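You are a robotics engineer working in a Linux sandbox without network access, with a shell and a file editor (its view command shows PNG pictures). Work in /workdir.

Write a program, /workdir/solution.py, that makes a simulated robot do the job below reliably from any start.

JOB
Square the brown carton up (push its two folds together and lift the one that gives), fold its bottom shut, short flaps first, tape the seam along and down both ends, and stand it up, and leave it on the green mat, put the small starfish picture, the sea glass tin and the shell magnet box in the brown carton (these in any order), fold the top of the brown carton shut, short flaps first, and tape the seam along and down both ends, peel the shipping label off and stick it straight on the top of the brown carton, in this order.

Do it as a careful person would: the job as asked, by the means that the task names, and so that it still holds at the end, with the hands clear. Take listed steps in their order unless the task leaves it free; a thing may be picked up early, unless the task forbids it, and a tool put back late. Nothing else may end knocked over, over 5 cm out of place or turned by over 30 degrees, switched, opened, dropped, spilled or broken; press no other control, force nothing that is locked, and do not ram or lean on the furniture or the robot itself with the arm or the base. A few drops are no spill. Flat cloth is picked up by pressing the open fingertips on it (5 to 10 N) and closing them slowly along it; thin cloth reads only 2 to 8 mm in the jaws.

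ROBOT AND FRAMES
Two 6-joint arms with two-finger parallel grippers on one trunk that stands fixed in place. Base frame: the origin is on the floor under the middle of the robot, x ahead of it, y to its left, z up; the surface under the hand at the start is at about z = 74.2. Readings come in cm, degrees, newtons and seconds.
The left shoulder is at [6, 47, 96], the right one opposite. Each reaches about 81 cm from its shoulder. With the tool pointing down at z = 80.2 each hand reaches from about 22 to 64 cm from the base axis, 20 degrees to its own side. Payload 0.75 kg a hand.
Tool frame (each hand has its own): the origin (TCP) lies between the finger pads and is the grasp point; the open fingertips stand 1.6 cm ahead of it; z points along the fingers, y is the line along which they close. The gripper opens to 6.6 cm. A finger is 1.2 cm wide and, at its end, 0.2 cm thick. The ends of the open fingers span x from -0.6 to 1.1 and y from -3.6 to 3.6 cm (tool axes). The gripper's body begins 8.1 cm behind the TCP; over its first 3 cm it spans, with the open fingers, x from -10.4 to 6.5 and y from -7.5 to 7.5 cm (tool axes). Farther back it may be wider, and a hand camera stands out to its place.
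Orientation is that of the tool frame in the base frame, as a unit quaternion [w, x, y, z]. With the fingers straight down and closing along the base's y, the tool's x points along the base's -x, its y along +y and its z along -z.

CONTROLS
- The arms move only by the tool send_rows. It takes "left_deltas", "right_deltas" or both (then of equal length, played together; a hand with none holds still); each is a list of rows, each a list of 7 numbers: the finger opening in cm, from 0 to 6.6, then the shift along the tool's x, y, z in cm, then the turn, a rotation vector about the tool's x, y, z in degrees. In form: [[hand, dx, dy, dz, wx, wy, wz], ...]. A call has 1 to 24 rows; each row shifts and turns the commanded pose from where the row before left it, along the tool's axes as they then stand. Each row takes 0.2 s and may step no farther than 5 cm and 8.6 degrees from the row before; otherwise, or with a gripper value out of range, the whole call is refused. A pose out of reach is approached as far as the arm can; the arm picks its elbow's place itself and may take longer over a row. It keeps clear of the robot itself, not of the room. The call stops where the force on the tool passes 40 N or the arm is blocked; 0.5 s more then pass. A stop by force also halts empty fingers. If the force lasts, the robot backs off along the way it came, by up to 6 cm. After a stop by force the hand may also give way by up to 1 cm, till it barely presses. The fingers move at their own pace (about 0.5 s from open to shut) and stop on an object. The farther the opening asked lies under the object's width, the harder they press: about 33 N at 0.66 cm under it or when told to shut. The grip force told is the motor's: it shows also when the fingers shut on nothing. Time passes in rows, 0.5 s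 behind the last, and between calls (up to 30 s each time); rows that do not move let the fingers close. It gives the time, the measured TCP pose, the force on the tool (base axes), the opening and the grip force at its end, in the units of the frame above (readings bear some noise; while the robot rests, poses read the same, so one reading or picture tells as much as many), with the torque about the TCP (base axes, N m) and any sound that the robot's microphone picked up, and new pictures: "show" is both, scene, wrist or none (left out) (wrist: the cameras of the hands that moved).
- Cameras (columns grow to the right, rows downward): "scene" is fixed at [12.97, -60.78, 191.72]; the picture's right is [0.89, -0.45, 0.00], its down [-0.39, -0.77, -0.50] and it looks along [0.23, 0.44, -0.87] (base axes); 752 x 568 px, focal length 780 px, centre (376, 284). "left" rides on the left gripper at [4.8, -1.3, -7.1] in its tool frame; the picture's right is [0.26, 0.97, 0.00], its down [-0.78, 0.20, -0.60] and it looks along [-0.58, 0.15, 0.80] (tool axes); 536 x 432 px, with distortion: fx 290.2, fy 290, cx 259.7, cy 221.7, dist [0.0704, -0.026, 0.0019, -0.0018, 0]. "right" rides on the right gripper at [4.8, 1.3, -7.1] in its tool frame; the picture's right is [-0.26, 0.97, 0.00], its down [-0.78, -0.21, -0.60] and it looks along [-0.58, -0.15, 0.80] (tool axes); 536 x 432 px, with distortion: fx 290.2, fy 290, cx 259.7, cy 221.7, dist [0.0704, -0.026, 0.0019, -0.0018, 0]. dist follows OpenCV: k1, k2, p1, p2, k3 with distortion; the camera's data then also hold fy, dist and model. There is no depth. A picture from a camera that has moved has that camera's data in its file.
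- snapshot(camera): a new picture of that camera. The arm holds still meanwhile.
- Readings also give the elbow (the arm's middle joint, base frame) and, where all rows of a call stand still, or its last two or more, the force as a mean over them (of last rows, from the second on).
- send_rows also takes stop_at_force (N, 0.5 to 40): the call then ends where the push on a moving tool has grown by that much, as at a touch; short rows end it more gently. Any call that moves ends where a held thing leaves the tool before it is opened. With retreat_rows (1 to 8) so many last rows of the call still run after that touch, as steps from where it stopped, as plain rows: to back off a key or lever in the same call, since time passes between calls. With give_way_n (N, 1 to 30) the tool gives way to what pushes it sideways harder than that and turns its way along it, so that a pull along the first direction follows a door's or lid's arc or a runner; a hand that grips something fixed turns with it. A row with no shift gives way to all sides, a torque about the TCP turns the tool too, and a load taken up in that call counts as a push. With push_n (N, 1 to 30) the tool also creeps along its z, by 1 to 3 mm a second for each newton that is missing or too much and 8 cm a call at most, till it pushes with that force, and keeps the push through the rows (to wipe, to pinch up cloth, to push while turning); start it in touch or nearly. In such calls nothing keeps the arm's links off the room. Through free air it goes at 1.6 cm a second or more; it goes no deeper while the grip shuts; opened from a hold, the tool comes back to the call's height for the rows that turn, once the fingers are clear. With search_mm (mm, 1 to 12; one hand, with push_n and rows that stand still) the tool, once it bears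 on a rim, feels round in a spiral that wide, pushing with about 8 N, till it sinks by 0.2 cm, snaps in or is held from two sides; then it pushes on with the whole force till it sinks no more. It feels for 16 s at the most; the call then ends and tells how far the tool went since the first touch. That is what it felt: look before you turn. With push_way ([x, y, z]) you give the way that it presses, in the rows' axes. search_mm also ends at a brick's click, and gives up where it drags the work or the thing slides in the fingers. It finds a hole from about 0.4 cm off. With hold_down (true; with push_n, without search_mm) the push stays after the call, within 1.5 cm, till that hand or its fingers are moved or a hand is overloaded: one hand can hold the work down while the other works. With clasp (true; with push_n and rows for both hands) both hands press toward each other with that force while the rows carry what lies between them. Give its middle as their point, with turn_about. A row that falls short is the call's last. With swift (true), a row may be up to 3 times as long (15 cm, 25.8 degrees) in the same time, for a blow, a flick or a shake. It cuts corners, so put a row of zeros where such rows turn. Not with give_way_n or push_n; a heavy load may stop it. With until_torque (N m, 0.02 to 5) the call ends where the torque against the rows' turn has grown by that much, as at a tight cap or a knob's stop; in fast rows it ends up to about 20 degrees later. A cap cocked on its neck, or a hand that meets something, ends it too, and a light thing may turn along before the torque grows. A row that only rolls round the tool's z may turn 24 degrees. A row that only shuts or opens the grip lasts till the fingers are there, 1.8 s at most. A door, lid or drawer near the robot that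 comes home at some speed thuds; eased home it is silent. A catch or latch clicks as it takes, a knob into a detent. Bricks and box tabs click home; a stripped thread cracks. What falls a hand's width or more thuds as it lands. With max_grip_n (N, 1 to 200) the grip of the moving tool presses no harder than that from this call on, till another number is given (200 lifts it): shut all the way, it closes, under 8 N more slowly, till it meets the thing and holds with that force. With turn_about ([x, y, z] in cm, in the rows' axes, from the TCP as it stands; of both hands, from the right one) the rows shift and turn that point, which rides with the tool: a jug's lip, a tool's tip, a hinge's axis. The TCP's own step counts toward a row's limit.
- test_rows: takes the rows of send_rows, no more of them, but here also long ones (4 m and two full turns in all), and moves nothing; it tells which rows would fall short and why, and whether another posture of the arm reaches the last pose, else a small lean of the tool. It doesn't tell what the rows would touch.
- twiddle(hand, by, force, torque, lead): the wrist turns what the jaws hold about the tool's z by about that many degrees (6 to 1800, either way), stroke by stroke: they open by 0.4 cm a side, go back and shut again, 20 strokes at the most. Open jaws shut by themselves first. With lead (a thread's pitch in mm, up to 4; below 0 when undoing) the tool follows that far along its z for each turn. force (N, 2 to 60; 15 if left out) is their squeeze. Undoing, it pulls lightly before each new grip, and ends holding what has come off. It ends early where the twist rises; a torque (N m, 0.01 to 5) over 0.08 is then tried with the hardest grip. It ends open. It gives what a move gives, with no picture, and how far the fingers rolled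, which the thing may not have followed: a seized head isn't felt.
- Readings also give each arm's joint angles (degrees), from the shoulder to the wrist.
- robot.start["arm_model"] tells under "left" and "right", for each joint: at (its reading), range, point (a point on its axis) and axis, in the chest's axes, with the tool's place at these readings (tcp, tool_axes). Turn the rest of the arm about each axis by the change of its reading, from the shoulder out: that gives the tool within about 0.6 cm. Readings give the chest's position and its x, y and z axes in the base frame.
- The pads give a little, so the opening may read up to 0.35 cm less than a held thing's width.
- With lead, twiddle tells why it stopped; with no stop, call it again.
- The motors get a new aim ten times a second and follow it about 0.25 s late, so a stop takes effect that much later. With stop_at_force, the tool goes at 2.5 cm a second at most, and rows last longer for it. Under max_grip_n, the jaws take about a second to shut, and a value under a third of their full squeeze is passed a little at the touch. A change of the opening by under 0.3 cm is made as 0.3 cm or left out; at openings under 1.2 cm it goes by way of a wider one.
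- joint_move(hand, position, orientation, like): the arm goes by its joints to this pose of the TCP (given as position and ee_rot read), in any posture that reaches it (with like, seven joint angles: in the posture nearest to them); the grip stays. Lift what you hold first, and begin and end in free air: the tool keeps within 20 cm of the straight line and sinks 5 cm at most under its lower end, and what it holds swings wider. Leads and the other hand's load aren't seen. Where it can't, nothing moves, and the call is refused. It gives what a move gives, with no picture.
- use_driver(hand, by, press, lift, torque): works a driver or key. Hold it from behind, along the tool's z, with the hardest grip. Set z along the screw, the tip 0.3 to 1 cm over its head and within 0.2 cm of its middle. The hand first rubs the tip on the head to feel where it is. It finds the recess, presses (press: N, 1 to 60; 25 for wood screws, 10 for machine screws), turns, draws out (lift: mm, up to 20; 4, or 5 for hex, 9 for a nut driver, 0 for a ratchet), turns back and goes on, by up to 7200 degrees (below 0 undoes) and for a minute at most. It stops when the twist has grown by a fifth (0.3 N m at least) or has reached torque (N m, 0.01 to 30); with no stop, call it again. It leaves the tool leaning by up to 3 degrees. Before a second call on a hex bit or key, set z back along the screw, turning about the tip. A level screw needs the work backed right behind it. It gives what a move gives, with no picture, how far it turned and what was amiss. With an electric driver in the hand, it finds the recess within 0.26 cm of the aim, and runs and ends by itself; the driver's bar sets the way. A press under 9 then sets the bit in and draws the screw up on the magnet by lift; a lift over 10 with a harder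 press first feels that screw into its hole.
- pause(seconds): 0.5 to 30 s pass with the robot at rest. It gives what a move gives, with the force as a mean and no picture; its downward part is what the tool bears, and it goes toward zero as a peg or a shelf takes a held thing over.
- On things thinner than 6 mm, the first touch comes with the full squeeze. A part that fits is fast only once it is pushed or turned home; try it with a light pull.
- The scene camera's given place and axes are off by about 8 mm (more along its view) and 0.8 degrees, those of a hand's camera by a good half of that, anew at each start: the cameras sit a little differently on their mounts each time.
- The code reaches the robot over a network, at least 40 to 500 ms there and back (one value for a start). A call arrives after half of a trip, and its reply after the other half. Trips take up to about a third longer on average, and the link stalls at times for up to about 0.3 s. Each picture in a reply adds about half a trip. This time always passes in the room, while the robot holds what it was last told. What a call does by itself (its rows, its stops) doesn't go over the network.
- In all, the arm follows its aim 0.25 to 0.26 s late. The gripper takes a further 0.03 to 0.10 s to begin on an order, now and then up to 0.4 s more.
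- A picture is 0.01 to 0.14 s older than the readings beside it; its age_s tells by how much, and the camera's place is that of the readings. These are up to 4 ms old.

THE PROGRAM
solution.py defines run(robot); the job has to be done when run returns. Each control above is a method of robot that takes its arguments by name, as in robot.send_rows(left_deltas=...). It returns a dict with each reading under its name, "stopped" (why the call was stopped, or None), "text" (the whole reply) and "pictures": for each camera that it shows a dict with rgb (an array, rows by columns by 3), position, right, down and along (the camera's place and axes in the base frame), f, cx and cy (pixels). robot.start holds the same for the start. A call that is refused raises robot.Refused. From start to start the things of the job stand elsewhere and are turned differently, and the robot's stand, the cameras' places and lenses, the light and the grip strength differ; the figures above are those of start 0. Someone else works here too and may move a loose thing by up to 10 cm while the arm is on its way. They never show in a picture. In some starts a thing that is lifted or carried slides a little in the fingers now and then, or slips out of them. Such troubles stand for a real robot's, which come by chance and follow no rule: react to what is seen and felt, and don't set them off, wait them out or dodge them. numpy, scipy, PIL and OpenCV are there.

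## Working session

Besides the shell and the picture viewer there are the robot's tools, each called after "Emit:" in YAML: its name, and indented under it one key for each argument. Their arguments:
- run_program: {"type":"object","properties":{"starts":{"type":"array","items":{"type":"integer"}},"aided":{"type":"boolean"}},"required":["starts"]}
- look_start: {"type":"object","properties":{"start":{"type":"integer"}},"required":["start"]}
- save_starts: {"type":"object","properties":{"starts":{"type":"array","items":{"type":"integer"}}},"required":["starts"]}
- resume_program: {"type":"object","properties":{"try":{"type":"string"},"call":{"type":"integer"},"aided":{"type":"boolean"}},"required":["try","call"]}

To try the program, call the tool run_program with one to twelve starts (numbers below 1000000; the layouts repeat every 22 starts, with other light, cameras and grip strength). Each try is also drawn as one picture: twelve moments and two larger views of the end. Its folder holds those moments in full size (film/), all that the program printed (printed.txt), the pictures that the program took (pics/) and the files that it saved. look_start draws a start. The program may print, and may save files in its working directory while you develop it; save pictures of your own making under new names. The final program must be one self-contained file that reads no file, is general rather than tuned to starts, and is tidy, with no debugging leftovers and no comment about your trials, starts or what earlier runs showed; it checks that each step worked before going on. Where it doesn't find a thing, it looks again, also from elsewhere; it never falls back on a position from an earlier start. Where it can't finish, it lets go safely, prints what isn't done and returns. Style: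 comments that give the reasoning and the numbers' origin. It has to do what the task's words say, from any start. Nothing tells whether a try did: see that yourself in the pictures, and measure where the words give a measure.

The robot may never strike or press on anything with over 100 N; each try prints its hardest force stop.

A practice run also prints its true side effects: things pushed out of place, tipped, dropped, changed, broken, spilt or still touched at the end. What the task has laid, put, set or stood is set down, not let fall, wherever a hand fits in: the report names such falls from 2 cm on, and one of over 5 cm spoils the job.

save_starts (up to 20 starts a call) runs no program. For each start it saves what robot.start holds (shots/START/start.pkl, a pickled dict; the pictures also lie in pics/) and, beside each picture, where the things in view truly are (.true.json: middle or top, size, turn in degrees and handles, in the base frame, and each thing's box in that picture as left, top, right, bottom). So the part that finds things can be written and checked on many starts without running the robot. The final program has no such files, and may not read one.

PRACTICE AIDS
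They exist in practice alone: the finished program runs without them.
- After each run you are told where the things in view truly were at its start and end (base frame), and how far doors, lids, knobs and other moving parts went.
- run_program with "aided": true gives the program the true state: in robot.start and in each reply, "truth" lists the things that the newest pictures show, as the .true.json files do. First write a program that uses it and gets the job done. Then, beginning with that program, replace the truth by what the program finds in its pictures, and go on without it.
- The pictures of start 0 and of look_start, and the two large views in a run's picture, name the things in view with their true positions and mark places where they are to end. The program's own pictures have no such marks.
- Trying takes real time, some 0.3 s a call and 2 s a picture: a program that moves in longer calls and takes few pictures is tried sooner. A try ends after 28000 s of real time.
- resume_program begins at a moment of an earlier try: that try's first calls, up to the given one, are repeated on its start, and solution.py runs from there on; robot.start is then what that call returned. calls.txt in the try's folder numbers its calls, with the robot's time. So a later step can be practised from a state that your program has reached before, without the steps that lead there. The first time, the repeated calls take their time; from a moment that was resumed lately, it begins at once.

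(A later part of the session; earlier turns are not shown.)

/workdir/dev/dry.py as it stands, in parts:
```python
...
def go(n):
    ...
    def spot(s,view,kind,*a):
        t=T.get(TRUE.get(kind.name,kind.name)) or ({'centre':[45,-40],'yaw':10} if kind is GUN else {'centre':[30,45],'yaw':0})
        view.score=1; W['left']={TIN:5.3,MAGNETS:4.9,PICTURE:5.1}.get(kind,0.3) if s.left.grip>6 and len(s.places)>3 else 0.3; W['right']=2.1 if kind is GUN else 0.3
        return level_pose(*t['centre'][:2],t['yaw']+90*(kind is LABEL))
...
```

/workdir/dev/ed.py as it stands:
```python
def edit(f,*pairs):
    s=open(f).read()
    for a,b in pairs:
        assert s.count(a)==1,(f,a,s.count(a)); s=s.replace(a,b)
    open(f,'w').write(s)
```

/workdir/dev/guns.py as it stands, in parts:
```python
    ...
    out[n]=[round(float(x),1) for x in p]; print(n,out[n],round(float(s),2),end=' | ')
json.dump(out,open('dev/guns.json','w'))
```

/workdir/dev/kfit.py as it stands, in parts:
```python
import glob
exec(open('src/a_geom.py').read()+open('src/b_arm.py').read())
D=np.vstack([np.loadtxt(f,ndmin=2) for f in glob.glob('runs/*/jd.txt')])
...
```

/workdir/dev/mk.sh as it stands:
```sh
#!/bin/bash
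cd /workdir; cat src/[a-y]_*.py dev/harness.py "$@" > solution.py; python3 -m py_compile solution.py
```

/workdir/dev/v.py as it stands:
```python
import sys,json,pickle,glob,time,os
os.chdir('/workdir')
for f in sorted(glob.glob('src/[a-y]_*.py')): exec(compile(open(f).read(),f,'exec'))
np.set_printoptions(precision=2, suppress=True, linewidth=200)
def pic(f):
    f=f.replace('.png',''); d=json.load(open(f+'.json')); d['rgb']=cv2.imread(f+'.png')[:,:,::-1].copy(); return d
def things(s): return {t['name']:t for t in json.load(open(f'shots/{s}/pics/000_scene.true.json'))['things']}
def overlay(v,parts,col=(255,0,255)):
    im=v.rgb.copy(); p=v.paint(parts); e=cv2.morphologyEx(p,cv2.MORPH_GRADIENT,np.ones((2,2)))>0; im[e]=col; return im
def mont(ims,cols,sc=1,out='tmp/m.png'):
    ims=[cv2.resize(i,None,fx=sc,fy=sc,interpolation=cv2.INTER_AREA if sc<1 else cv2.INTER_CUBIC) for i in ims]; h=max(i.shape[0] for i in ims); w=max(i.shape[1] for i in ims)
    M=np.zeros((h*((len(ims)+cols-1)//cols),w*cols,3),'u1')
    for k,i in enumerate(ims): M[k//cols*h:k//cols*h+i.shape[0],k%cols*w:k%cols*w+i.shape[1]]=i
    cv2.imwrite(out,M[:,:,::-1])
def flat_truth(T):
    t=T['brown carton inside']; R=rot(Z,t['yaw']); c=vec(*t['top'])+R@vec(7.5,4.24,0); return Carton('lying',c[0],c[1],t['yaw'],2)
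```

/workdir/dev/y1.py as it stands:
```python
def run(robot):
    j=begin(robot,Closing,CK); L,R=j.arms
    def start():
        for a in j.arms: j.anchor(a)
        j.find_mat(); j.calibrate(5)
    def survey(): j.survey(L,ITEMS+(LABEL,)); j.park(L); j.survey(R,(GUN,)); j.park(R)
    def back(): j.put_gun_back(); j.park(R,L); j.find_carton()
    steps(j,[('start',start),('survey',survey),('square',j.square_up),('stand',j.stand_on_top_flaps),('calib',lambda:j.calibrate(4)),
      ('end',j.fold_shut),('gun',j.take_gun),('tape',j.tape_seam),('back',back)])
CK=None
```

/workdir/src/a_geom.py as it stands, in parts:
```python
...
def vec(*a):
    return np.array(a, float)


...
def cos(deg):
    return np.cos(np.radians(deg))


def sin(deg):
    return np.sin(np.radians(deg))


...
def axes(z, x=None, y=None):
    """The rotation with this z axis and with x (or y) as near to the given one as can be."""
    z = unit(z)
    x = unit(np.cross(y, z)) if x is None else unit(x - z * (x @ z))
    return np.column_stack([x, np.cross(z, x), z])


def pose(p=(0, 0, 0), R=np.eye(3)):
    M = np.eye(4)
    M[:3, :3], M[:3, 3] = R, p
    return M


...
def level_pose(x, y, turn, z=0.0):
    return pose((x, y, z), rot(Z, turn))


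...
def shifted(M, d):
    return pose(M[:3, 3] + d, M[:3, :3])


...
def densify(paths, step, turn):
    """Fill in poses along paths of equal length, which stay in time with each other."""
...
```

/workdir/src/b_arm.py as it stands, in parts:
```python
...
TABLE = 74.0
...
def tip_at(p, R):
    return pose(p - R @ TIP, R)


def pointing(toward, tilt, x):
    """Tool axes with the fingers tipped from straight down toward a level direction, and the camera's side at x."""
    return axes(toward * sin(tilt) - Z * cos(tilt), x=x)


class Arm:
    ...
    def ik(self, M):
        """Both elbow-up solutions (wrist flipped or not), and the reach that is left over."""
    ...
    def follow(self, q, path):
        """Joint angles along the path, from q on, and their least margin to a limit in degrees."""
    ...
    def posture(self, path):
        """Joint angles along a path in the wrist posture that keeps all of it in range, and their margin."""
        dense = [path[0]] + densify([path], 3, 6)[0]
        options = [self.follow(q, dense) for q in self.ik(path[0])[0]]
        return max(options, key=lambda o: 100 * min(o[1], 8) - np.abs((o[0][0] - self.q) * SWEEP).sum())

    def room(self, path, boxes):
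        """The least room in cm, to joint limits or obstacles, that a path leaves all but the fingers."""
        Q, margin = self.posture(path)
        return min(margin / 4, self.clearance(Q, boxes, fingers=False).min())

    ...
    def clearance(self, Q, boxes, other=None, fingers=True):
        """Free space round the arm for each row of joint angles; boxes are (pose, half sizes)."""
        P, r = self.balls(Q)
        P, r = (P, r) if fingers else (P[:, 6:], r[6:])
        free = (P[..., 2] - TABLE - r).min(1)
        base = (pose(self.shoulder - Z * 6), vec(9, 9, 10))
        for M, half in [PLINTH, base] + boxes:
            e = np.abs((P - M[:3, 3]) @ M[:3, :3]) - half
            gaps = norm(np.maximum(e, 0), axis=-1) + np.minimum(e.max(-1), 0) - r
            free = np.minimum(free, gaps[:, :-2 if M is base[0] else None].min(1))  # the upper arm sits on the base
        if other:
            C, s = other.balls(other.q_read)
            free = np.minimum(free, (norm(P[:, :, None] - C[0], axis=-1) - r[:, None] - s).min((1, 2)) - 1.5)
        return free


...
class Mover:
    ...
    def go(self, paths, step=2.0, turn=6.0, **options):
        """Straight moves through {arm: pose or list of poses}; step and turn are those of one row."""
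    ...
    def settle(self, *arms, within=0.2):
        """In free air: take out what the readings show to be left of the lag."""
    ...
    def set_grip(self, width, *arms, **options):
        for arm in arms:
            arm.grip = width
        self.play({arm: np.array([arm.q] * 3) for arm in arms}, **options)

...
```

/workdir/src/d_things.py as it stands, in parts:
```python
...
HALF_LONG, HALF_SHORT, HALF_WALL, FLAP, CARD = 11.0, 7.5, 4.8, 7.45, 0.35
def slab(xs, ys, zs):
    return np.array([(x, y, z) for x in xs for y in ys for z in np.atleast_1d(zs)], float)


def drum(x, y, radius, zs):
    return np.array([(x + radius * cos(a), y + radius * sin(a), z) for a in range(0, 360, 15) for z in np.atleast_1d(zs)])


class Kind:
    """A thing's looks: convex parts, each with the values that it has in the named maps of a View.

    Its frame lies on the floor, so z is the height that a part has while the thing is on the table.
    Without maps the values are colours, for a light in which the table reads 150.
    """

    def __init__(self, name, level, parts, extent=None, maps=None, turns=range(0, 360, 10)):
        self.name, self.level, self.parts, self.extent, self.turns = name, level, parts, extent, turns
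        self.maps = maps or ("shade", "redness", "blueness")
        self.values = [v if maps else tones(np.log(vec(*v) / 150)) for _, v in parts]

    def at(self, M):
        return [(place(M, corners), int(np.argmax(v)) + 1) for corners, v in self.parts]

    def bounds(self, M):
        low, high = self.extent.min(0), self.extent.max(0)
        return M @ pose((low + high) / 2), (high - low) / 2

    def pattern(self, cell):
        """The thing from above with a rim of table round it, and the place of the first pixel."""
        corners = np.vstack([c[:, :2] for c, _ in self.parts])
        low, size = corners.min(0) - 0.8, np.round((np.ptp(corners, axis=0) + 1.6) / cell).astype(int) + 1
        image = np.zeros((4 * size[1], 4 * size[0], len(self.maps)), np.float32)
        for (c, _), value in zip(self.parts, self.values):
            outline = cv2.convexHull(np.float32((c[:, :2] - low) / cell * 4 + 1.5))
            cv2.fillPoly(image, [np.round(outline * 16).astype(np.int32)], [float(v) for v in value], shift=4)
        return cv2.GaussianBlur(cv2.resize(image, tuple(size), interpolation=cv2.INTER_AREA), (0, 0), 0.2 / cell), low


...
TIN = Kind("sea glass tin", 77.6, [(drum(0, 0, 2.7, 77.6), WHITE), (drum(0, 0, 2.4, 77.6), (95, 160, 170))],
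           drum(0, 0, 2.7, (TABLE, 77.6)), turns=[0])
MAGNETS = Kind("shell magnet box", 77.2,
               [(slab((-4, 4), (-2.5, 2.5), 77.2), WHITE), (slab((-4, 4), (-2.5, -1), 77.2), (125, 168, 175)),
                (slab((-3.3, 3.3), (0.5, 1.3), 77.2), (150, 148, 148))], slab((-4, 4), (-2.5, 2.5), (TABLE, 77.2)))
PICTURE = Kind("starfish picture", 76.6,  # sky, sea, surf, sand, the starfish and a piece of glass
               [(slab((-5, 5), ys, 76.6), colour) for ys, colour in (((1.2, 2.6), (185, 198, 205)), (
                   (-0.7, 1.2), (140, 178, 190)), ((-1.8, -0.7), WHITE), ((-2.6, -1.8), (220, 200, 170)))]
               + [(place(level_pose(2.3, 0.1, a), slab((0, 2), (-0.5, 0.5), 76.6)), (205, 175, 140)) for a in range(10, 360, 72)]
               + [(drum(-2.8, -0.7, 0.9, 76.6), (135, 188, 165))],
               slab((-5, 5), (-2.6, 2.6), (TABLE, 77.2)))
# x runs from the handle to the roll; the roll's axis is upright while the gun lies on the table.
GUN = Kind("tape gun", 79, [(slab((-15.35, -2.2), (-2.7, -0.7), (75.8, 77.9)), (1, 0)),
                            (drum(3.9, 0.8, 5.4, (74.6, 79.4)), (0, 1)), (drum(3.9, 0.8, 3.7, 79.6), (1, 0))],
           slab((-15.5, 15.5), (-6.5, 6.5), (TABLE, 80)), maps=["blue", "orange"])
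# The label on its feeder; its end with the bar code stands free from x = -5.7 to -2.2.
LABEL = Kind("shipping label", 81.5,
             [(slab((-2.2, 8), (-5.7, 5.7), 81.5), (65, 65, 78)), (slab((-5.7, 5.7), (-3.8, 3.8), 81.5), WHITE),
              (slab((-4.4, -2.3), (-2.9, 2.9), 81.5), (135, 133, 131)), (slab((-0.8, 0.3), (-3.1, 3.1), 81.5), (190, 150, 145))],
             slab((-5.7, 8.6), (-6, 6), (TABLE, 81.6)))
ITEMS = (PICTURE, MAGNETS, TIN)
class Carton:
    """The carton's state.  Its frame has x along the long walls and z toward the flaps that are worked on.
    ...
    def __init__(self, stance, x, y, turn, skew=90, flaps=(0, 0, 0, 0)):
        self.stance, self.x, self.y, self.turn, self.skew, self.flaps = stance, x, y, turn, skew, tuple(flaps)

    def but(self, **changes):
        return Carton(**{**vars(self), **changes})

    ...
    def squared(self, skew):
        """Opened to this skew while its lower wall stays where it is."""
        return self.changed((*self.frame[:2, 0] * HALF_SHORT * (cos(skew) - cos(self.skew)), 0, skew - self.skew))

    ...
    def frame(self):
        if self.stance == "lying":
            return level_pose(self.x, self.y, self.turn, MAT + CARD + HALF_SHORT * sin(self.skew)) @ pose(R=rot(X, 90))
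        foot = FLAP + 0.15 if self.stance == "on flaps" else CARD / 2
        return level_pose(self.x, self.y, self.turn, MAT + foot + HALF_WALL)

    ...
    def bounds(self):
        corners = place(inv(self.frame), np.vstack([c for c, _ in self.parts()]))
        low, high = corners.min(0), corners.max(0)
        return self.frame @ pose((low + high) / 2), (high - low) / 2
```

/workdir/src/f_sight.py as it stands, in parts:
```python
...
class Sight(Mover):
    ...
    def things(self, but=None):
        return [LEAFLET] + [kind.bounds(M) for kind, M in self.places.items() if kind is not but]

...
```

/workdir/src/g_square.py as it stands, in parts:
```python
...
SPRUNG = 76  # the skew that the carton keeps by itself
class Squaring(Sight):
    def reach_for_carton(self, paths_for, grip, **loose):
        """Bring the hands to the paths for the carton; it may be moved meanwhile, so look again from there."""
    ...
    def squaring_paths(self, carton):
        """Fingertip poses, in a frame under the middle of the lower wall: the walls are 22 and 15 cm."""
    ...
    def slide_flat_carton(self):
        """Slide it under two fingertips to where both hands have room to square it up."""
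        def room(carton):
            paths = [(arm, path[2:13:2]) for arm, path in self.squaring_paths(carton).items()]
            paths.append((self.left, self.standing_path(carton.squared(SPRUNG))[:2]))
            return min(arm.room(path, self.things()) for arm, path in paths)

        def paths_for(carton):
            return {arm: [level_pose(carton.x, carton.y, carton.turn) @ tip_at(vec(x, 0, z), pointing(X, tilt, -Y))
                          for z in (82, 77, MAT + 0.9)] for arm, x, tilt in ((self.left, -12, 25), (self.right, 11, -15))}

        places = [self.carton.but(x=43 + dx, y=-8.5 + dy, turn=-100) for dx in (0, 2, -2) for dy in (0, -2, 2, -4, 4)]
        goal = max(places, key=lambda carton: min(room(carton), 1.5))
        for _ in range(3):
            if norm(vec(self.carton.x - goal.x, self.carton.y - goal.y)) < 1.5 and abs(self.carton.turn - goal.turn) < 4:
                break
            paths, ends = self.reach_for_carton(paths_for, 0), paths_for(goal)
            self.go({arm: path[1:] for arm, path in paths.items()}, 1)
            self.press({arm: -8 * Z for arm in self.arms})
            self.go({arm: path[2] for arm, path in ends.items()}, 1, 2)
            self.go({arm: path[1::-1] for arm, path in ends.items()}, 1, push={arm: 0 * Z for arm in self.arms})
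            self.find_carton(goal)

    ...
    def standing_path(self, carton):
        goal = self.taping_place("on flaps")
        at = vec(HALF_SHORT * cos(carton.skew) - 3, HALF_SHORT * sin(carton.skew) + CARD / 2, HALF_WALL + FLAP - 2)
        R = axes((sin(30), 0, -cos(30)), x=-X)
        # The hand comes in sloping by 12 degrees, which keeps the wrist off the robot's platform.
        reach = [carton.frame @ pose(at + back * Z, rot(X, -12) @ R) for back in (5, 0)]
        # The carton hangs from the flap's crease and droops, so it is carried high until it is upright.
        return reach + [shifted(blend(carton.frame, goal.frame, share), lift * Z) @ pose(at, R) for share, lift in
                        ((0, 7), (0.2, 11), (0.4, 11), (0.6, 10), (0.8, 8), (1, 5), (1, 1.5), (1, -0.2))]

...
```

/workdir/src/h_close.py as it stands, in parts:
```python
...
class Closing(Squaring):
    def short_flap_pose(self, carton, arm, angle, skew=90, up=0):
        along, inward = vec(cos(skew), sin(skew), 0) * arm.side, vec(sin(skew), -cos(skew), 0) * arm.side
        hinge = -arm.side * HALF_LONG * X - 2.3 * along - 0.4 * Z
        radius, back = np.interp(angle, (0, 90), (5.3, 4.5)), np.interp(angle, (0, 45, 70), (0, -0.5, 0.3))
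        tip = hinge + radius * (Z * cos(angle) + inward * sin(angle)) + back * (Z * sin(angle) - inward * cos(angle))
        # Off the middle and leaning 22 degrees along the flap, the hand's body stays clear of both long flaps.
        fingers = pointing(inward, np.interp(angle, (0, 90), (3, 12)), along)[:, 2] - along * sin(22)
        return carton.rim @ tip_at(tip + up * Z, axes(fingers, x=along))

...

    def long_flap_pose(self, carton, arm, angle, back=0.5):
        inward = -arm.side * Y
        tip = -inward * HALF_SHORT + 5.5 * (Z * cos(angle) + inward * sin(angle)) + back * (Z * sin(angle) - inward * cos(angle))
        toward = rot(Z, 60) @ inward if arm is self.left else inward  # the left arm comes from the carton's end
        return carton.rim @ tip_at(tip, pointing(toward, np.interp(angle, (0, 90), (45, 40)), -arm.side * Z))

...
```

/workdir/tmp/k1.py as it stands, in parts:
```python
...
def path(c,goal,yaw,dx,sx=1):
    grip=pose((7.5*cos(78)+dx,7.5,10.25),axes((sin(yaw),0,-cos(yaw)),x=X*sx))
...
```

```bash
cd /workdir && python3 - <<'E'
import sys,json; sys.path.insert(0,'dev'); from ed import edit
G={n:[45,-37,-10] for n in range(20)}
G.update({n:[49,-41,-8] for n in (10,11,12,15,16)})
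G.update({0:[49.5,-39.8,25],9:[42.4,-38.3,5],7:[48.7,-40.6,-10],1:[48.4,-38.4,0],2:[50.1,-37.2,-10],14:[43.8,-36.1,-10],19:[44.9,-36.7,-10],17:[53.7,-39.8,15],8:[48.8,-42.6,20],10:[62,-43,0],13:[41,-37,20]})
json.dump(G,open('dev/guns.json','w'))
edit('dev/dry.py',("({'centre':[45,-40],'yaw':10} if kind is GUN","((lambda p:{'centre':p[:2],'yaw':p[2]})(json.load(open('/workdir/dev/guns.json'))[str(n)]) if kind is GUN"))
edit('src/b_arm.py',('''        """The least room in cm, to joint limits or obstacles, that a path leaves all but the fingers."""
        Q, margin = self.posture(path)
        return min(margin / 4, self.clearance(Q, boxes, fingers=False).min())''','''        """The least room in cm that a path leaves to joint limits or obstacles; the fingers may touch the table."""
        Q, margin = self.posture(path)
        return min(margin / 4, self.clearance(Q, boxes, fingers=False).min())'''),
('''        P, r = (P, r) if fingers else (P[:, 6:], r[6:])
        free = (P[..., 2] - TABLE - r).min(1)
''','''        free = (P[..., 2] - TABLE - r)[:, 0 if fingers else 6:].min(1)
'''))
s=open('src/h_close.py').read()
a=s.index('    def short_flap_pose'); b=s.index('    def long_flap_pose')
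s=s[:a]+'''    def short_flap_pose(self, carton, arm, angle, gap=0.0, skew=90):
        """The outer fingertip on a short flap that stands at this angle, with the fingers so far apart."""
        along, inward = vec(cos(skew), sin(skew), 0) * arm.side, vec(sin(skew), -cos(skew), 0) * arm.side
        hinge = -arm.side * HALF_LONG * X - 2.3 * along - 0.4 * Z
        radius, tilt = np.interp(angle, (40, 90), (6.1, 4.5)), np.interp(angle, (0, 40, 70, 110), (3, 8, 20, 12))
        tip = hinge + radius * (Z * cos(angle) + inward * sin(angle)) + 0.3 * (Z * sin(angle) - inward * cos(angle))
        # Off the middle and leaning 22 degrees along the flap, the hand's body stays clear of both long flaps.
        R = axes(pointing(inward, tilt, along)[:, 2] - along * sin(22), x=along)
        return carton.rim @ tip_at(tip + gap / 2 * (inward * cos(tilt) + Z * sin(tilt)), R)

    def pull_square(self):
        """Pinch both short flaps and turn them till the carton is square; folded in, they keep it so."""
        def paths_for(carton):
            states = [(0, CARD, carton.skew), (0, CARD, 92), (11, 0.7, 92), (22, 1, 92), (32, 1.4, 92), (42, 1.7, 92),
                      (46, 3.2), (60, 3.2), (75, 3.2)]
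            paths = {arm: [self.short_flap_pose(carton, arm, *state) for state in states] for arm in self.arms}
            return {arm: [shifted(path[0], 4.5 * Z)] + path for arm, path in paths.items()}

        paths = self.reach_for_carton(paths_for, 4.5)
        self.go({arm: path[1] for arm, path in paths.items()}, 1)
        self.settle(*self.arms)
        self.set_grip(0, *self.arms, max_grip_n=8)
        self.go({arm: path[2] for arm, path in paths.items()}, 1, 2)
        # The hands stay upright, so the fingers have to part as the flaps lean over between them.
        for grip, part in ((0, np.s_[3:5]), (1.4, np.s_[5:7]), (3.2, np.s_[7:])):
            self.left.grip = self.right.grip = grip
            self.go({arm: path[part] for arm, path in paths.items()}, 0.6)
        self.carton = self.carton.but(skew=90, flaps=(75, 75, *self.carton.flaps[2:]))

    def fold_short_flaps(self):
        """A flap springs back by about 55 degrees, and the long flaps jam on it unless it rests near 90."""
        def paths_for(carton):
            first = min(carton.flaps[:2])
            paths = {arm: [self.short_flap_pose(carton, arm, angle) for angle in np.linspace(min(first - 20, 40), 80, 8)]
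                     for arm in self.arms}
            return {arm: [shifted(path[0], 4.5 * Z)] + path for arm, path in paths.items()}

        if self.carton.stance == "on flaps" and max(self.carton.flaps[:2]) < 30:
            self.pull_square()
        else:
            self.go({arm: path[1:] for arm, path in self.reach_for_carton(paths_for, 0).items()}, 0.7)

        def fold(angles, step, **options):
            self.go({arm: [self.short_flap_pose(self.carton, arm, a) for a in angles] for arm in self.arms}, step, **options)

        along = self.carton.frame[:3, 0]
        self.left.grip = self.right.grip = 0
        fold((85, 95), 0.6)
        fold((110, 125, 140), 0.5, push={arm: -4 * arm.side * along - 3.5 * Z for arm in self.arms})
        self.settle(*self.arms, within=0.5)
        fold((125, 110, 90, 65, 40), 1, push={arm: 0 * Z for arm in self.arms})
        self.go({arm: shifted(arm.aim, 6 * Z) for arm in self.arms})
        self.carton = self.carton.but(flaps=(85, 85, *self.carton.flaps[2:]))

'''+s[b:]
open('src/h_close.py','w').write(s)
E
cat > /tmp/t1.py <<'E'
exec(open('/workdir/dev/v.py').read())
G=json.load(open('dev/guns.json'))
class Rb: pass
for n in (9,14,19,4,15,13):
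    T={}
    for f in glob.glob(f'/workdir/shots/{n}/pics/*.true.json'): T.update({t['name']:t for t in json.load(open(f))['things']})
    r=Rb(); r.start=pickle.load(open(f'shots/{n}/start.pkl','rb')); j=Closing(r)
    j.mat=level_pose(*T['green mat']['top'][:2],0)
    for k,nm in ((PICTURE,'small starfish picture'),(TIN,'sea glass tin'),(MAGNETS,'shell magnet box'),(LABEL,'shipping label')):
        if nm in T: j.places[k]=level_pose(*T[nm]['centre'][:2],T[nm]['yaw']+90*(k is LABEL))
    j.places[GUN]=level_pose(*G[str(n)])
    print(n)
    for turn in (-100,-110):
      for x in (39,41,43,45):
        out=''
        for y in (-4.5,-6.5,-8.5,-10.5,-12.5):
            c=Carton('lying',x,y,turn,2)
            paths=[(arm,p[1:18:2]) for arm,p in j.squaring_paths(c).items()]+[(j.left,j.standing_path(c.squared(SPRUNG))[:2])]
            out+=' | '+' '.join('%4.1f'%a.room(p,j.things()) for a,p in paths)
        print(turn,x,out)
E
timeout 600 python3 /tmp/t1.py
```

```text
9
-100 39  | -4.0 -0.9 -0.3 | -2.5 -1.8 -0.3 | -0.5 -2.8 -0.3 |  1.5 -3.9 -0.3 |  3.5 -3.9 -0.3
-100 41  | -4.0 -1.1  0.7 | -2.5 -1.8  0.7 | -0.5 -2.8  0.7 |  1.5 -3.9  0.7 |  3.5 -3.9  0.7
-100 43  | -4.0 -1.2  2.4 | -2.6 -1.8  2.4 | -0.6 -2.8  2.4 |  1.4 -3.9  2.4 |  3.4 -3.9  2.4
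-100 45  | -4.0 -1.4  4.2 | -2.6 -2.0  4.2 | -0.6 -2.8  4.2 |  1.4 -3.9  4.2 |  3.4 -3.9  4.2
-110 39  | -3.1  0.7  1.6 | -1.2 -1.3  1.6 |  0.8 -2.0  1.6 |  2.8 -2.8  1.6 |  3.5 -3.9  1.6
-110 41  | -3.1  0.5  3.4 | -1.2 -1.5  2.2 |  0.8 -2.1  2.8 |  2.8 -2.9  3.3 |  2.7 -3.9  3.4
-110 43  | -3.1  0.3  5.2 | -1.2 -1.6  5.2 |  0.8 -2.3  5.2 |  2.1 -3.0  2.5 |  1.7 -3.9  3.1
-110 45  | -3.2  0.2  6.0 | -1.3 -1.7  6.0 |  0.2 -2.5  6.0 |  0.2 -3.2  6.0 |  0.2 -3.9  2.3
14
-100 39  |  0.4 -2.8 -0.3 |  2.1 -3.9 -0.3 |  3.6 -3.9 -0.3 |  3.6 -3.9 -0.3 |  3.6 -3.9 -0.3
-100 41  |  0.2 -2.8  0.7 |  1.9 -3.9  0.7 |  3.1 -3.9  0.7 |  3.6 -3.9  0.7 |  3.6 -3.9  0.7
-100 43  |  0.1 -2.8  2.4 |  0.9 -3.9  2.4 |  1.3 -3.9  2.4 |  2.5 -3.9  2.4 |  3.6 -3.9  2.4
-100 45  | -0.9 -2.8  4.2 | -1.1 -3.6  4.2 | -0.4 -3.9  4.2 |  1.4 -3.9  4.2 |  3.3 -3.9  4.2
-110 39  | -0.1 -2.8  1.6 |  0.0 -2.8  1.6 |  1.3 -3.3  1.6 |  3.0 -3.5  1.6 |  3.5 -3.7  1.6
-110 41  | -2.1 -2.8  3.4 | -1.4 -3.9  2.2 |  0.5 -3.9  2.8 |  2.5 -3.9  3.3 |  2.7 -3.9  3.4
-110 43  | -3.4 -2.8  5.2 | -1.7 -3.6  5.2 |  0.3 -3.9  5.2 |  2.1 -3.9  2.5 |  1.7 -3.9  3.1
-110 45  | -3.6 -2.6  6.0 | -1.8 -3.2  6.0 |  0.2 -3.9  6.0 |  0.2 -3.9  6.0 |  0.2 -3.9  2.3
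19
-100 39  |  0.9 -2.8 -0.3 |  2.0 -3.9 -0.3 |  3.4 -3.9 -0.3 |  3.6 -3.9 -0.3 |  3.6 -3.9 -0.3
-100 41  |  1.2 -2.8  0.7 |  2.8 -3.9  0.7 |  3.6 -3.9  0.7 |  3.6 -3.9  0.7 |  3.6 -3.9  0.7
-100 43  |  1.4 -2.8  2.4 |  2.3 -3.5  2.4 |  3.0 -3.9  2.4 |  3.6 -3.9  2.4 |  3.6 -3.9  2.4
-100 45  |  0.1 -2.5  4.2 |  0.4 -3.2  4.2 |  1.4 -3.9  4.2 |  3.0 -3.9  4.2 |  3.6 -3.9  4.2
-110 39  |  1.2 -1.9  1.6 |  1.8 -2.2  1.6 |  3.0 -2.6  1.6 |  3.6 -2.8  1.6 |  3.5 -2.9  1.6
-110 41  | -0.8 -2.8  3.4 |  0.2 -3.5  2.2 |  1.9 -3.8  2.8 |  3.2 -3.9  3.3 |  2.7 -3.9  3.4
-110 43  | -2.4 -2.5  5.2 | -0.4 -3.2  5.2 |  1.6 -3.9  5.2 |  2.1 -3.9  2.5 |  1.7 -3.9  3.1
-110 45  | -2.1 -2.2  6.0 | -0.1 -2.8  6.0 |  0.2 -3.9  6.0 |  0.2 -3.9  6.0 |  0.2 -3.9  2.3
4
-100 39  | -0.4 -2.8 -0.3 | -0.0 -3.9 -0.3 |  0.4 -3.9 -0.3 |  1.5 -3.9 -0.3 |  3.1 -3.9 -0.3
-100 41  | -2.4 -2.8  0.7 | -2.0 -3.6  0.7 | -1.3 -3.9  0.7 |  0.5 -3.9  0.7 |  2.4 -3.9  0.7
-100 43  | -4.0 -2.6  2.4 | -3.3 -3.2  2.4 | -1.4 -3.9  2.4 |  0.5 -3.9  2.4 |  2.5 -3.9  2.4
-100 45  | -4.0 -2.2  4.2 | -2.9 -2.9  4.2 | -1.0 -3.9  4.2 |  0.9 -3.9  4.2 |  2.9 -3.9  4.2
-110 39  | -3.5 -1.7  1.6 | -1.8 -2.1  1.6 |  0.2 -2.4  1.6 |  2.1 -2.8  1.6 |  3.5 -2.8  1.6
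-110 41  | -3.3 -2.6  3.4 | -1.4 -3.2  2.2 |  0.6 -3.7  2.8 |  2.5 -3.9  3.3 |  2.7 -3.9  3.4
-110 43  | -2.9 -2.2  5.2 | -1.0 -2.9  5.2 |  0.9 -3.9  5.2 |  2.1 -3.9  5.2 |  1.7 -3.9  5.2
-110 45  | -2.6 -1.9  6.0 | -0.6 -2.8  6.0 |  0.2 -3.9  6.0 |  0.2 -3.9  6.0 |  0.2 -3.9  6.0
15
-100 39  | -2.8 -1.0 -0.3 | -1.2 -1.8 -0.3 |  0.4 -2.4 -0.3 |  0.6 -2.7 -0.3 |  1.6 -2.8 -0.3
-100 41  | -2.8 -0.7  0.7 | -1.6 -1.8  0.7 |  0.3 -2.8  0.7 |  0.5 -3.8  0.7 |  1.4 -3.9  0.7
-100 43  | -2.8 -0.4  2.4 | -2.0 -1.8  2.4 | -0.3 -2.8  2.4 |  0.4 -3.6  2.4 |  1.1 -3.9  2.4
-100 45  | -1.9 -0.1  4.2 | -1.5 -1.8  4.2 | -0.5 -2.6  4.2 |  0.6 -3.3  4.2 |  1.3 -3.9  4.2
-110 39  | -2.8  3.1  1.6 | -0.9  2.4  1.6 |  0.4  2.0  1.6 |  0.8  1.8  1.6 |  2.0  1.5  1.6
-110 41  | -1.9  1.5  3.4 | -0.8  0.7  2.2 |  0.3  0.1  2.8 |  1.4 -0.2  3.3 |  2.5 -0.5  3.4
-110 43  | -3.4  0.3  5.2 | -2.4 -1.3  5.2 | -1.3 -1.9  5.2 | -0.2 -2.2  2.5 |  0.9 -2.5  3.1
-110 45  | -4.0  0.4  6.0 | -3.9 -1.5  6.0 | -2.9 -2.1  6.0 | -1.9 -2.8  6.0 | -0.5 -3.8  2.3
13
-100 39  |  0.9 -1.0 -0.3 |  1.5 -1.8 -0.3 |  2.8 -2.8 -0.3 |  3.6 -3.9 -0.3 |  3.6 -3.9 -0.3
-100 41  | -1.1 -1.6  0.7 | -0.0 -2.3  0.7 |  1.8 -2.9  0.7 |  3.6 -3.9  0.7 |  3.6 -3.9  0.7
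-100 43  | -2.6 -1.8  2.4 | -0.6 -2.8  2.4 |  1.4 -3.6  2.4 |  3.4 -3.9  2.4 |  3.6 -3.9  2.4
-100 45  | -2.7 -1.8  4.2 | -0.8 -2.8  4.2 |  1.2 -3.9  4.2 |  3.1 -3.9  4.2 |  3.6 -3.9  4.2
-110 39  | -1.3  1.7  1.6 |  0.7 -0.2  1.6 |  2.7 -1.8  1.6 |  3.6 -2.8  1.6 |  3.5 -3.5  1.6
-110 41  | -1.5  1.0  3.4 |  0.4 -0.9  2.2 |  2.4 -1.8  2.8 |  3.2 -2.8  3.3 |  2.7 -3.9  3.4
-110 43  | -1.8  0.3  5.2 |  0.2 -1.5  5.2 |  2.1 -2.3  5.2 |  2.1 -3.0  2.5 |  1.7 -3.9  3.1
-110 45  | -2.0 -0.4  6.0 | -0.0 -1.8  6.0 |  0.2 -2.8  6.0 |  0.2 -3.7  6.0 |  0.2 -3.9  6.0
```

```bash
cd /workdir && python3 - <<'E'
import sys,json; sys.path.insert(0,'dev'); from ed import edit
edit('src/d_things.py',('''class Kind:''','''def box(xs, ys, top, M=np.eye(4)):
    """An obstacle that stands on the table: its pose and half sizes."""
    low, high = vec(xs[0], ys[0], TABLE), vec(xs[1], ys[1], top)
    return M @ pose((low + high) / 2), (high - low) / 2


class Kind:'''),
('''    def __init__(self, name, level, parts, extent=None, maps=None, turns=range(0, 360, 10)):
        self.name, self.level, self.parts, self.extent, self.turns = name, level, parts, extent, turns''',
'''    def __init__(self, name, level, parts, boxes=(), maps=None, turns=range(0, 360, 10)):
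        self.name, self.level, self.parts, self.boxes, self.turns = name, level, parts, boxes, turns'''),
('''    def bounds(self, M):
        low, high = self.extent.min(0), self.extent.max(0)
        return M @ pose((low + high) / 2), (high - low) / 2

''',''),
("drum(0, 0, 2.7, (TABLE, 77.6)), turns","[box((-2.5, 2.5), (-2.5, 2.5), 77.6)], turns"),
("slab((-4, 4), (-2.5, 2.5), (TABLE, 77.2)))","[box((-4, 4), (-2.5, 2.5), 77.2)])"),
("slab((-5, 5), (-2.6, 2.6), (TABLE, 77.2)))","[box((-5, 5), (-2.6, 2.6), 77.2)])"),
('''           slab((-15.5, 15.5), (-6.5, 6.5), (TABLE, 80)), maps=["blue", "orange"])''',
'''           [box((-15.5, 0), (-3, -0.4), 78.2), box((6, 15.5), (-6.5, 2), 80)]
           + [box((-5.4, 5.4), (-2.7, 2.7), 80, level_pose(3.9, 0.8, a)) for a in (0, 60, 120)], maps=["blue", "orange"])'''),
("slab((-5.7, 8.6), (-6, 6), (TABLE, 81.6)))","[box((-2.4, 8.6), (-6, 6), 81.6), box((-5.7, 0), (-3.8, 3.8), 81.6)])"))
edit('src/f_sight.py',("[kind.bounds(M) for kind, M in self.places.items() if kind is not but]","[(M @ B, half) for kind, M in self.places.items() if kind is not but for B, half in kind.boxes]"))
E
sed -i 's/for turn in (-100,-110):/for turn in (-100,-110,-120):/; s/for x in (39,41,43,45):/for x in (37,40,43):/; s/for y in (-4.5,-6.5,-8.5,-10.5,-12.5):/for y in (-6.5,-8.5,-10.5,-12.5,-14.5):/; s/for n in (9,14,19,4,15,13)/for n in (9,14,4,15,7)/' /tmp/t1.py; timeout 600 python3 /tmp/t1.py
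```

```text
9
-100 37  | -0.2  3.5 -0.4 |  1.2  2.6 -0.4 |  2.6  1.0 -0.4 |  3.6 -0.1 -0.4 |  3.6 -1.1 -0.4
-100 40  | -2.4  3.0  0.1 | -0.5  2.4  0.1 |  1.5  0.8  0.1 |  3.5 -0.3  0.1 |  3.6 -1.3  0.1
-100 43  | -2.6  0.6  2.4 | -0.6  0.1  2.4 |  1.4 -0.1  2.4 |  3.4 -0.5  2.4 |  3.6 -1.6  2.4
-110 37  | -1.1  5.0  0.2 |  0.9  4.1  0.2 |  2.9  2.3  0.2 |  3.6  0.7  0.2 |  3.6 -0.5  0.2
-110 40  | -1.2  3.7  2.5 |  0.8  3.3  2.5 |  2.8  2.0  2.5 |  3.1  0.5  2.5 |  2.5 -0.7  2.5
-110 43  | -1.2  3.1  5.2 |  0.8  3.0  5.2 |  2.1  1.8  2.5 |  1.7  0.4  3.1 |  1.0 -0.9  3.8
-120 37  |  1.1  2.6  3.2 |  2.6  2.6  3.2 |  2.0  2.3  3.2 |  1.3  2.3  3.2 |  0.5  2.2  3.2
-120 40  |  1.0  5.5  5.2 |  1.0  5.2  5.2 |  0.2  4.2  5.2 | -1.0  2.3  5.2 | -3.3  0.8  5.2
-120 43  | -1.3  4.4  6.5 | -2.1  3.8  6.5 | -3.3  3.6  6.5 | -3.3  2.1  6.5 | -3.4  0.6  6.5
14
-100 37  |  3.6  0.3 -0.4 |  3.6 -0.8 -0.4 |  3.6 -2.0 -0.4 |  3.6 -2.5 -0.4 |  3.6 -1.7 -0.4
-100 40  |  2.6  0.6  0.1 |  3.6 -0.5  0.1 |  3.6 -1.5  0.1 |  3.6 -1.9  0.1 |  3.6 -1.2  0.1
-100 43  |  1.5  1.0  2.4 |  2.7 -0.1  2.4 |  3.6 -1.0  2.4 |  3.6 -2.1  2.4 |  3.6 -1.6  2.4
-110 37  |  3.0  0.6  0.2 |  3.6 -0.6  0.2 |  3.6 -1.4  0.2 |  3.6 -2.0  0.2 |  3.6 -1.4  0.2
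-110 40  |  1.0  0.9  2.5 |  2.8 -0.2  2.5 |  3.6 -1.1  2.5 |  3.1 -1.9  2.5 |  2.5 -1.4  2.5
-110 43  | -0.7  1.2  5.2 |  0.7  0.1  5.2 |  2.1 -1.0  2.5 |  1.7 -2.1  3.1 |  1.0 -1.9  3.8
-120 37  |  1.6  2.6  3.2 |  2.6  2.6  3.2 |  2.0  2.3  3.2 |  1.3  1.8  3.2 |  0.5  1.4  3.2
-120 40  |  0.5  2.5  5.2 |  1.0  1.2  5.2 |  0.2 -0.3  5.2 | -1.0 -0.7  5.2 | -3.3 -1.3  5.2
-120 43  | -1.3  2.2  6.5 | -2.1  0.7  6.5 | -3.3 -0.5  6.5 | -3.3 -1.5  6.5 | -3.4 -2.1  6.5
4
-100 37  |  2.0  0.7 -0.4 |  2.8 -0.4 -0.4 |  3.6 -1.3 -0.4 |  3.6 -1.8 -0.4 |  3.6 -1.2 -0.4
-100 40  | -0.8  1.1  0.1 |  0.8  0.1  0.1 |  2.7 -1.0  0.1 |  3.6 -2.1  0.1 |  3.6 -1.8  0.1
-100 43  | -1.2  1.5  2.4 |  0.0  0.2  2.4 |  1.6 -1.0  2.4 |  3.4 -2.1  2.4 |  3.6 -2.3  2.4
-110 37  |  0.0  1.7  0.2 |  1.6  0.5  0.2 |  3.2 -0.5  0.2 |  3.6 -0.7  0.2 |  3.6 -1.2  0.2
-110 40  | -1.6  1.4  2.5 |  0.4  0.1  2.5 |  2.4 -1.0  2.5 |  3.1 -2.1  2.5 |  2.5 -2.1  2.5
-110 43  | -1.0  1.8  5.2 |  0.9  0.4  5.2 |  2.1 -0.8  5.2 |  1.7 -1.9  5.2 |  1.0 -2.4  5.2
-120 37  |  1.0  2.6  3.2 |  2.6  2.6  3.2 |  2.0  2.3  3.2 |  1.3  2.3  3.2 |  0.5  2.3  3.2
-120 40  |  1.5  3.8  5.2 |  1.0  2.4  5.2 |  0.2  1.1  5.2 | -1.0  0.5  5.2 | -3.3 -0.2  5.2
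-120 43  | -1.3  2.9  6.5 | -2.1  1.2  6.5 | -3.3  0.1  6.5 | -3.3 -1.0  6.5 | -3.4 -2.1  6.5
15
-100 37  | -0.9  4.3 -0.4 |  0.4  2.5 -0.4 |  0.7  1.0 -0.4 |  1.9 -0.2 -0.4 |  3.5 -0.8 -0.4
-100 40  | -1.4  4.4  0.1 |  0.4  2.6  0.1 |  0.5  0.9  0.1 |  1.5 -0.1  0.1 |  3.0 -1.0  0.1
-100 43  | -2.0  4.8  2.4 | -0.0  2.9  2.4 |  0.4  1.2  2.4 |  1.1  0.1  2.4 |  2.6 -1.0  2.4
-110 37  | -0.5  6.0  0.2 |  0.4  5.9  0.2 |  0.9  4.8  0.2 |  2.2  3.8  0.2 |  3.6  3.3  0.2
-110 40  | -1.1  5.8  2.5 |  0.6  4.1  2.5 |  1.0  2.5  2.5 |  2.2  1.4  2.5 |  2.5  0.4  2.5
-110 43  | -2.4  5.3  5.2 | -1.3  3.4  5.2 | -0.2  1.7  2.5 |  1.4  0.3  3.1 |  1.0 -0.9  3.8
-120 37  | -0.2  2.6  3.2 |  1.0  2.6  3.2 |  2.0  2.3  3.2 |  1.3  2.3  3.2 |  0.5  2.3  3.2
-120 40  | -2.6  5.5  5.2 | -0.7  5.2  5.2 |  0.2  4.9  5.2 | -1.0  4.9  5.2 | -3.3  4.7  5.2
-120 43  | -1.8  7.2  6.5 | -2.1  6.3  6.5 | -3.3  4.7  6.5 | -3.3  3.4  6.5 | -3.4  2.1  6.5
7
-100 37  | -0.3  3.4 -0.4 |  0.4  1.7 -0.4 |  1.0  0.4 -0.4 |  2.3 -0.8 -0.4 |  3.6 -1.0 -0.4
-100 40  | -1.1  3.6  0.1 |  0.4  1.8  0.1 |  0.7  0.4  0.1 |  1.9 -0.7  0.1 |  3.5 -1.8  0.1
-100 43  |  1.0  4.1  2.4 |  1.8  2.3  2.4 |  2.2  0.7  2.4 |  3.1 -0.4  2.4 |  3.6 -1.3  2.4
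-110 37  |  0.5  6.0  0.2 |  1.4  5.1  0.2 |  2.2  4.1  0.2 |  3.5  3.3  0.2 |  3.6  2.9  0.2
-110 40  |  2.7  4.9  2.5 |  3.2  3.2  2.5 |  3.6  1.8  2.5 |  3.1  0.6  2.5 |  2.5  0.1  2.5
-110 43  |  0.1  4.5  5.2 |  0.6  2.6  5.2 |  1.1  1.0  2.5 |  1.7 -0.1  3.1 |  1.0 -1.0  3.8
-120 37  |  3.0  2.6  3.2 |  2.6  2.6  3.2 |  2.0  2.3  3.2 |  1.3  2.3  3.2 |  0.5  2.3  3.2
-120 40  |  0.4  5.5  5.2 |  1.0  5.2  5.2 |  0.2  4.9  5.2 | -1.0  4.9  5.2 | -3.3  4.3  5.2
-120 43  | -1.3  7.1  6.5 | -2.1  5.4  6.5 | -3.3  3.9  6.5 | -3.3  2.6  6.5 | -3.4  1.5  6.5
```

```bash
cd /workdir && python3 - <<'E'
import sys,json; sys.path.insert(0,'dev'); from ed import edit
edit('src/g_square.py',("paths = [(arm, path[2:13:2]) for arm","paths = [(arm, path[1:18:2]) for arm"),
("places = [self.carton.but(x=43 + dx, y=-8.5 + dy, turn=-100) for dx in (0, 2, -2) for dy in (0, -2, 2, -4, 4)]",
"""# Aslant, with its right fold beside the gun's slim handle, it leaves the most room.
        places = [self.carton.but(x=x, y=y, turn=turn) for x, turn in ((37, -120), (38.5, -115), (41, -110))
                  for y in (-10, -8.5, -11.5, -7, -13)]"""),
("min(room(carton), 1.5))","min(room(carton), 2))"))
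E
dev/mk.sh dev/y1.py && M=8 C=1.1 timeout 900 python3 dev/dry.py 0 7 9 15 14 13
```

```text
0 1s cpu == stand call 35 t 100 square_up.l:7/2.5
  File "/workdir/solution.py", line 1439, in g
    try: return f(s,*a,**k)
                ~^^^^^^^^^^
  File "/workdir/solution.py", line 440, in travel
    raise Trouble("the path is out of the %s arm's range" % arm.name)
<run_path>.Trouble: the path is out of the left arm's range


7 1s cpu == stand call 35 t 101 square_up.l:7/2.5
  File "/workdir/solution.py", line 1439, in g
    try: return f(s,*a,**k)
                ~^^^^^^^^^^
  File "/workdir/solution.py", line 440, in travel
    raise Trouble("the path is out of the %s arm's range" % arm.name)
<run_path>.Trouble: the path is out of the left arm's range


9 1s cpu == stand call 36 t 101 square_up.l:7/2.5
  File "/workdir/solution.py", line 1439, in g
    try: return f(s,*a,**k)
                ~^^^^^^^^^^
  File "/workdir/solution.py", line 440, in travel
    raise Trouble("the path is out of the %s arm's range" % arm.name)
<run_path>.Trouble: the path is out of the left arm's range


15 8s cpu == end call 118 t 329 square_up.l:7/0.9 stand_on_top_f.l:7/2.8 fold_shut.l:6/13.5 take_gun.r:13/-2.0 tape_seam.r:6/0.7 back.r:14/-3.4
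14 1s cpu == stand call 35 t 100 square_up.l:7/2.4
  File "/workdir/solution.py", line 1439, in g
    try: return f(s,*a,**k)
                ~^^^^^^^^^^
  File "/workdir/solution.py", line 440, in travel
    raise Trouble("the path is out of the %s arm's range" % arm.name)
<run_path>.Trouble: the path is out of the left arm's range


13 1s cpu == stand call 35 t 102 square_up.l:7/2.5
  File "/workdir/solution.py", line 1439, in g
    try: return f(s,*a,**k)
                ~^^^^^^^^^^
  File "/workdir/solution.py", line 440, in travel
    raise Trouble("the path is out of the %s arm's range" % arm.name)
<run_path>.Trouble: the path is out of the left arm's range
```

```bash
cd /workdir && cat > /tmp/t2.py <<'E'
exec(open('/workdir/dev/v.py').read())
class Rb: pass
r=Rb(); r.start=pickle.load(open(f'shots/0/start.pkl','rb')); j=Closing(r); j.mat=level_pose(42.8,-1.5,0)
np.set_printoptions(precision=0)
for turn in (-120,-110):
    c=Carton('lying',37,-10,turn,2).squared(76); p=j.standing_path(c); L=j.left
    dense=[p[0]]+densify([p],3,6)[0]
    for q in L.ik(p[0])[0]:
        Q,m=L.follow(q,dense); print(turn,'%.0f'%m); print(Q[::5])
E
python3 /tmp/t2.py
```

```text
-120 -4
[[  66.   24.  134. -173.   59.   94.]
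 [  61.   22.  126. -178.   58.   89.]
 [  65.    9.  114. -141.   25.   77.]
 [  62.   10.   96.  -56.   22.   13.]
 [  56.   18.   77.  -16.   41.   -7.]
 [  49.   30.   60.    2.   60.   -4.]]
-120 -12
[[  66.   24.  134.    7.  -59.  -86.]
 [  61.   22.  126.    2.  -58.  -91.]
 [  65.    9.  114.   39.  -25. -103.]
 [  62.   10.   96.  124.  -22. -167.]
 [  56.   18.   77.  164.  -41. -187.]
 [  49.   30.   60.  182.  -60. -184.]]
-110 20
[[  78.   26.  130. -148.   59.   83.]
 [  71.   23.  124. -155.   59.   77.]
 [  71.   11.  110. -115.   33.   56.]
 [  66.   12.   93.  -57.   31.   15.]
 [  58.   19.   75.  -19.   45.   -3.]
 [  49.   30.   60.    2.   60.   -4.]]
-110 -10
[[  78.   26.  130.   32.  -59.  -97.]
 [  71.   23.  124.   25.  -59. -103.]
 [  71.   11.  110.   65.  -33. -124.]
 [  66.   12.   93.  123.  -31. -165.]
 [  58.   19.   75.  161.  -45. -183.]
 [  49.   30.   60.  182.  -60. -184.]]
```

```bash
cd /workdir && python3 - <<'E'
import sys,json; sys.path.insert(0,'dev'); from ed import edit
edit('src/g_square.py',("cos(carton.skew) - 3, ","cos(carton.skew) - 4.5, "),("R = axes((sin(30), 0, -cos(30)), x=-X)","R = axes((sin(38), 0, -cos(38)), x=-X)  # slanted, so that the forearm's roll stays in range"),
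("paths.append((self.left, self.standing_path(carton.squared(SPRUNG))[:2]))","paths.append((self.left, self.standing_path(carton.squared(SPRUNG))))"))
E
dev/mk.sh dev/y1.py && M=12 C=1.1 timeout 900 python3 dev/dry.py 0 7 9 15 14 13
```

```text
0 2s cpu == stand call 35 t 99 square_up.l:5/2.5
  File "/workdir/solution.py", line 1439, in g
    try: return f(s,*a,**k)
                ~^^^^^^^^^^
  File "/workdir/solution.py", line 440, in travel
    raise Trouble("the path is out of the %s arm's range" % arm.name)
<run_path>.Trouble: the path is out of the left arm's range


7 2s cpu == stand call 35 t 101 square_up.l:5/2.5
  File "/workdir/solution.py", line 1439, in g
    try: return f(s,*a,**k)
                ~^^^^^^^^^^
  File "/workdir/solution.py", line 440, in travel
    raise Trouble("the path is out of the %s arm's range" % arm.name)
<run_path>.Trouble: the path is out of the left arm's range


9 2s cpu == stand call 36 t 101 square_up.l:5/2.5
  File "/workdir/solution.py", line 1439, in g
    try: return f(s,*a,**k)
                ~^^^^^^^^^^
  File "/workdir/solution.py", line 440, in travel
    raise Trouble("the path is out of the %s arm's range" % arm.name)
<run_path>.Trouble: the path is out of the left arm's range


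15 9s cpu == end call 111 t 315 square_up.l:10/0.9 stand_on_top_f.l:0/5.0 fold_shut.l:6/13.5 take_gun.r:13/-2.0 tape_seam.r:6/0.7 back.r:14/-3.4
14 3s cpu == stand call 35 t 99 square_up.l:11/1.2
  File "/workdir/solution.py", line 1439, in g
    try: return f(s,*a,**k)
                ~^^^^^^^^^^
  File "/workdir/solution.py", line 440, in travel
    raise Trouble("the path is out of the %s arm's range" % arm.name)
<run_path>.Trouble: the path is out of the left arm's range


13 2s cpu == stand call 35 t 101 square_up.l:5/2.5
  File "/workdir/solution.py", line 1439, in g
    try: return f(s,*a,**k)
                ~^^^^^^^^^^
  File "/workdir/solution.py", line 440, in travel
    raise Trouble("the path is out of the %s arm's range" % arm.name)
<run_path>.Trouble: the path is out of the left arm's range
```

```bash
cd /workdir && python3 - <<'E'
import sys,json; sys.path.insert(0,'dev'); from ed import edit
edit('src/g_square.py',("cos(carton.skew) - 4.5, ","cos(carton.skew) - 3.5, "),("R = axes((sin(38), 0, -cos(38)), x=-X)  # slanted, so that the forearm's roll stays in range","R = axes((sin(20), 0, -cos(20)), x=-X)  # this slant keeps the forearm's roll in range"))
E
dev/mk.sh dev/y1.py && M=12 C=1.1 timeout 900 python3 dev/dry.py 0 7 9 15 14 13; python3 /tmp/t2.py | head -7
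```

```text
0 10s cpu == end call 120 t 335 square_up.l:7/2.5 take_gun.r:18/-4.1 tape_seam.r:7/4.2 back.r:19/-4.6
7 10s cpu == end call 118 t 331 square_up.l:7/2.5 stand_on_top_f.l:1/2.2 fold_shut.l:6/13.5 take_gun.r:17/-2.0 tape_seam.r:6/0.7 back.r:18/-3.4
9 9s cpu == end call 119 t 329 square_up.l:7/2.5 take_gun.r:8/-2.0 tape_seam.r:7/4.2 back.r:9/-3.4
15 10s cpu == end call 118 t 330 square_up.l:7/0.0 stand_on_top_f.l:1/2.2 fold_shut.l:6/13.5 take_gun.r:13/-2.0 tape_seam.r:6/0.7 back.r:14/-3.4
14 8s cpu == end call 118 t 328 square_up.l:7/2.4 take_gun.r:27/-2.0 tape_seam.r:7/4.2 back.r:29/-3.4
13 9s cpu == end call 120 t 336 square_up.l:7/2.5 take_gun.r:4/-2.0 tape_seam.r:7/4.2 back.r:5/-3.4
-120 12
[[  72.   24.  133. -155.   58.   85.]
 [  67.   22.  126. -160.   59.   80.]
 [  69.   10.  111. -111.   31.   51.]
 [  65.   13.   90.  -48.   36.    6.]
 [  58.   23.   67.  -17.   57.   -7.]
 [  49.   37.   44.    1.   79.   -3.]]
```

```bash
cd /workdir && python3 - <<'E'
import sys,json; sys.path.insert(0,'dev'); from ed import edit
edit('src/g_square.py',("cos(carton.skew) - 3.5, ","cos(carton.skew) - 6.5, "),("(self.left, -12, 25)","(self.left, -10, 25)"))
E
dev/mk.sh dev/y1.py && M=12 C=1.1 timeout 900 python3 dev/dry.py 0 7 15 11 16
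```

```text
0 10s cpu == end call 120 t 336 square_up.l:6/2.5 stand_on_top_f.l:9/3.5 take_gun.r:18/-4.1 tape_seam.r:7/4.2 back.r:19/-4.6
7 10s cpu == end call 118 t 331 square_up.l:5/2.5 stand_on_top_f.l:9/3.5 fold_shut.l:6/13.5 take_gun.r:17/-2.0 tape_seam.r:6/0.7 back.r:18/-3.4
15 9s cpu == end call 118 t 329 square_up.l:3/0.9 fold_shut.l:6/13.5 take_gun.r:13/-2.0 tape_seam.r:6/0.7 back.r:14/-3.4
11 9s cpu == end call 118 t 333 square_up.l:7/2.5 stand_on_top_f.l:9/3.5 fold_shut.l:6/13.5 take_gun.r:13/-2.0 tape_seam.r:6/0.7 back.r:14/-3.4
16 9s cpu == end call 118 t 331 square_up.l:7/0.8 stand_on_top_f.l:9/3.5 fold_shut.l:6/13.5 take_gun.r:13/-2.0 tape_seam.r:6/0.7 back.r:14/-3.4
```

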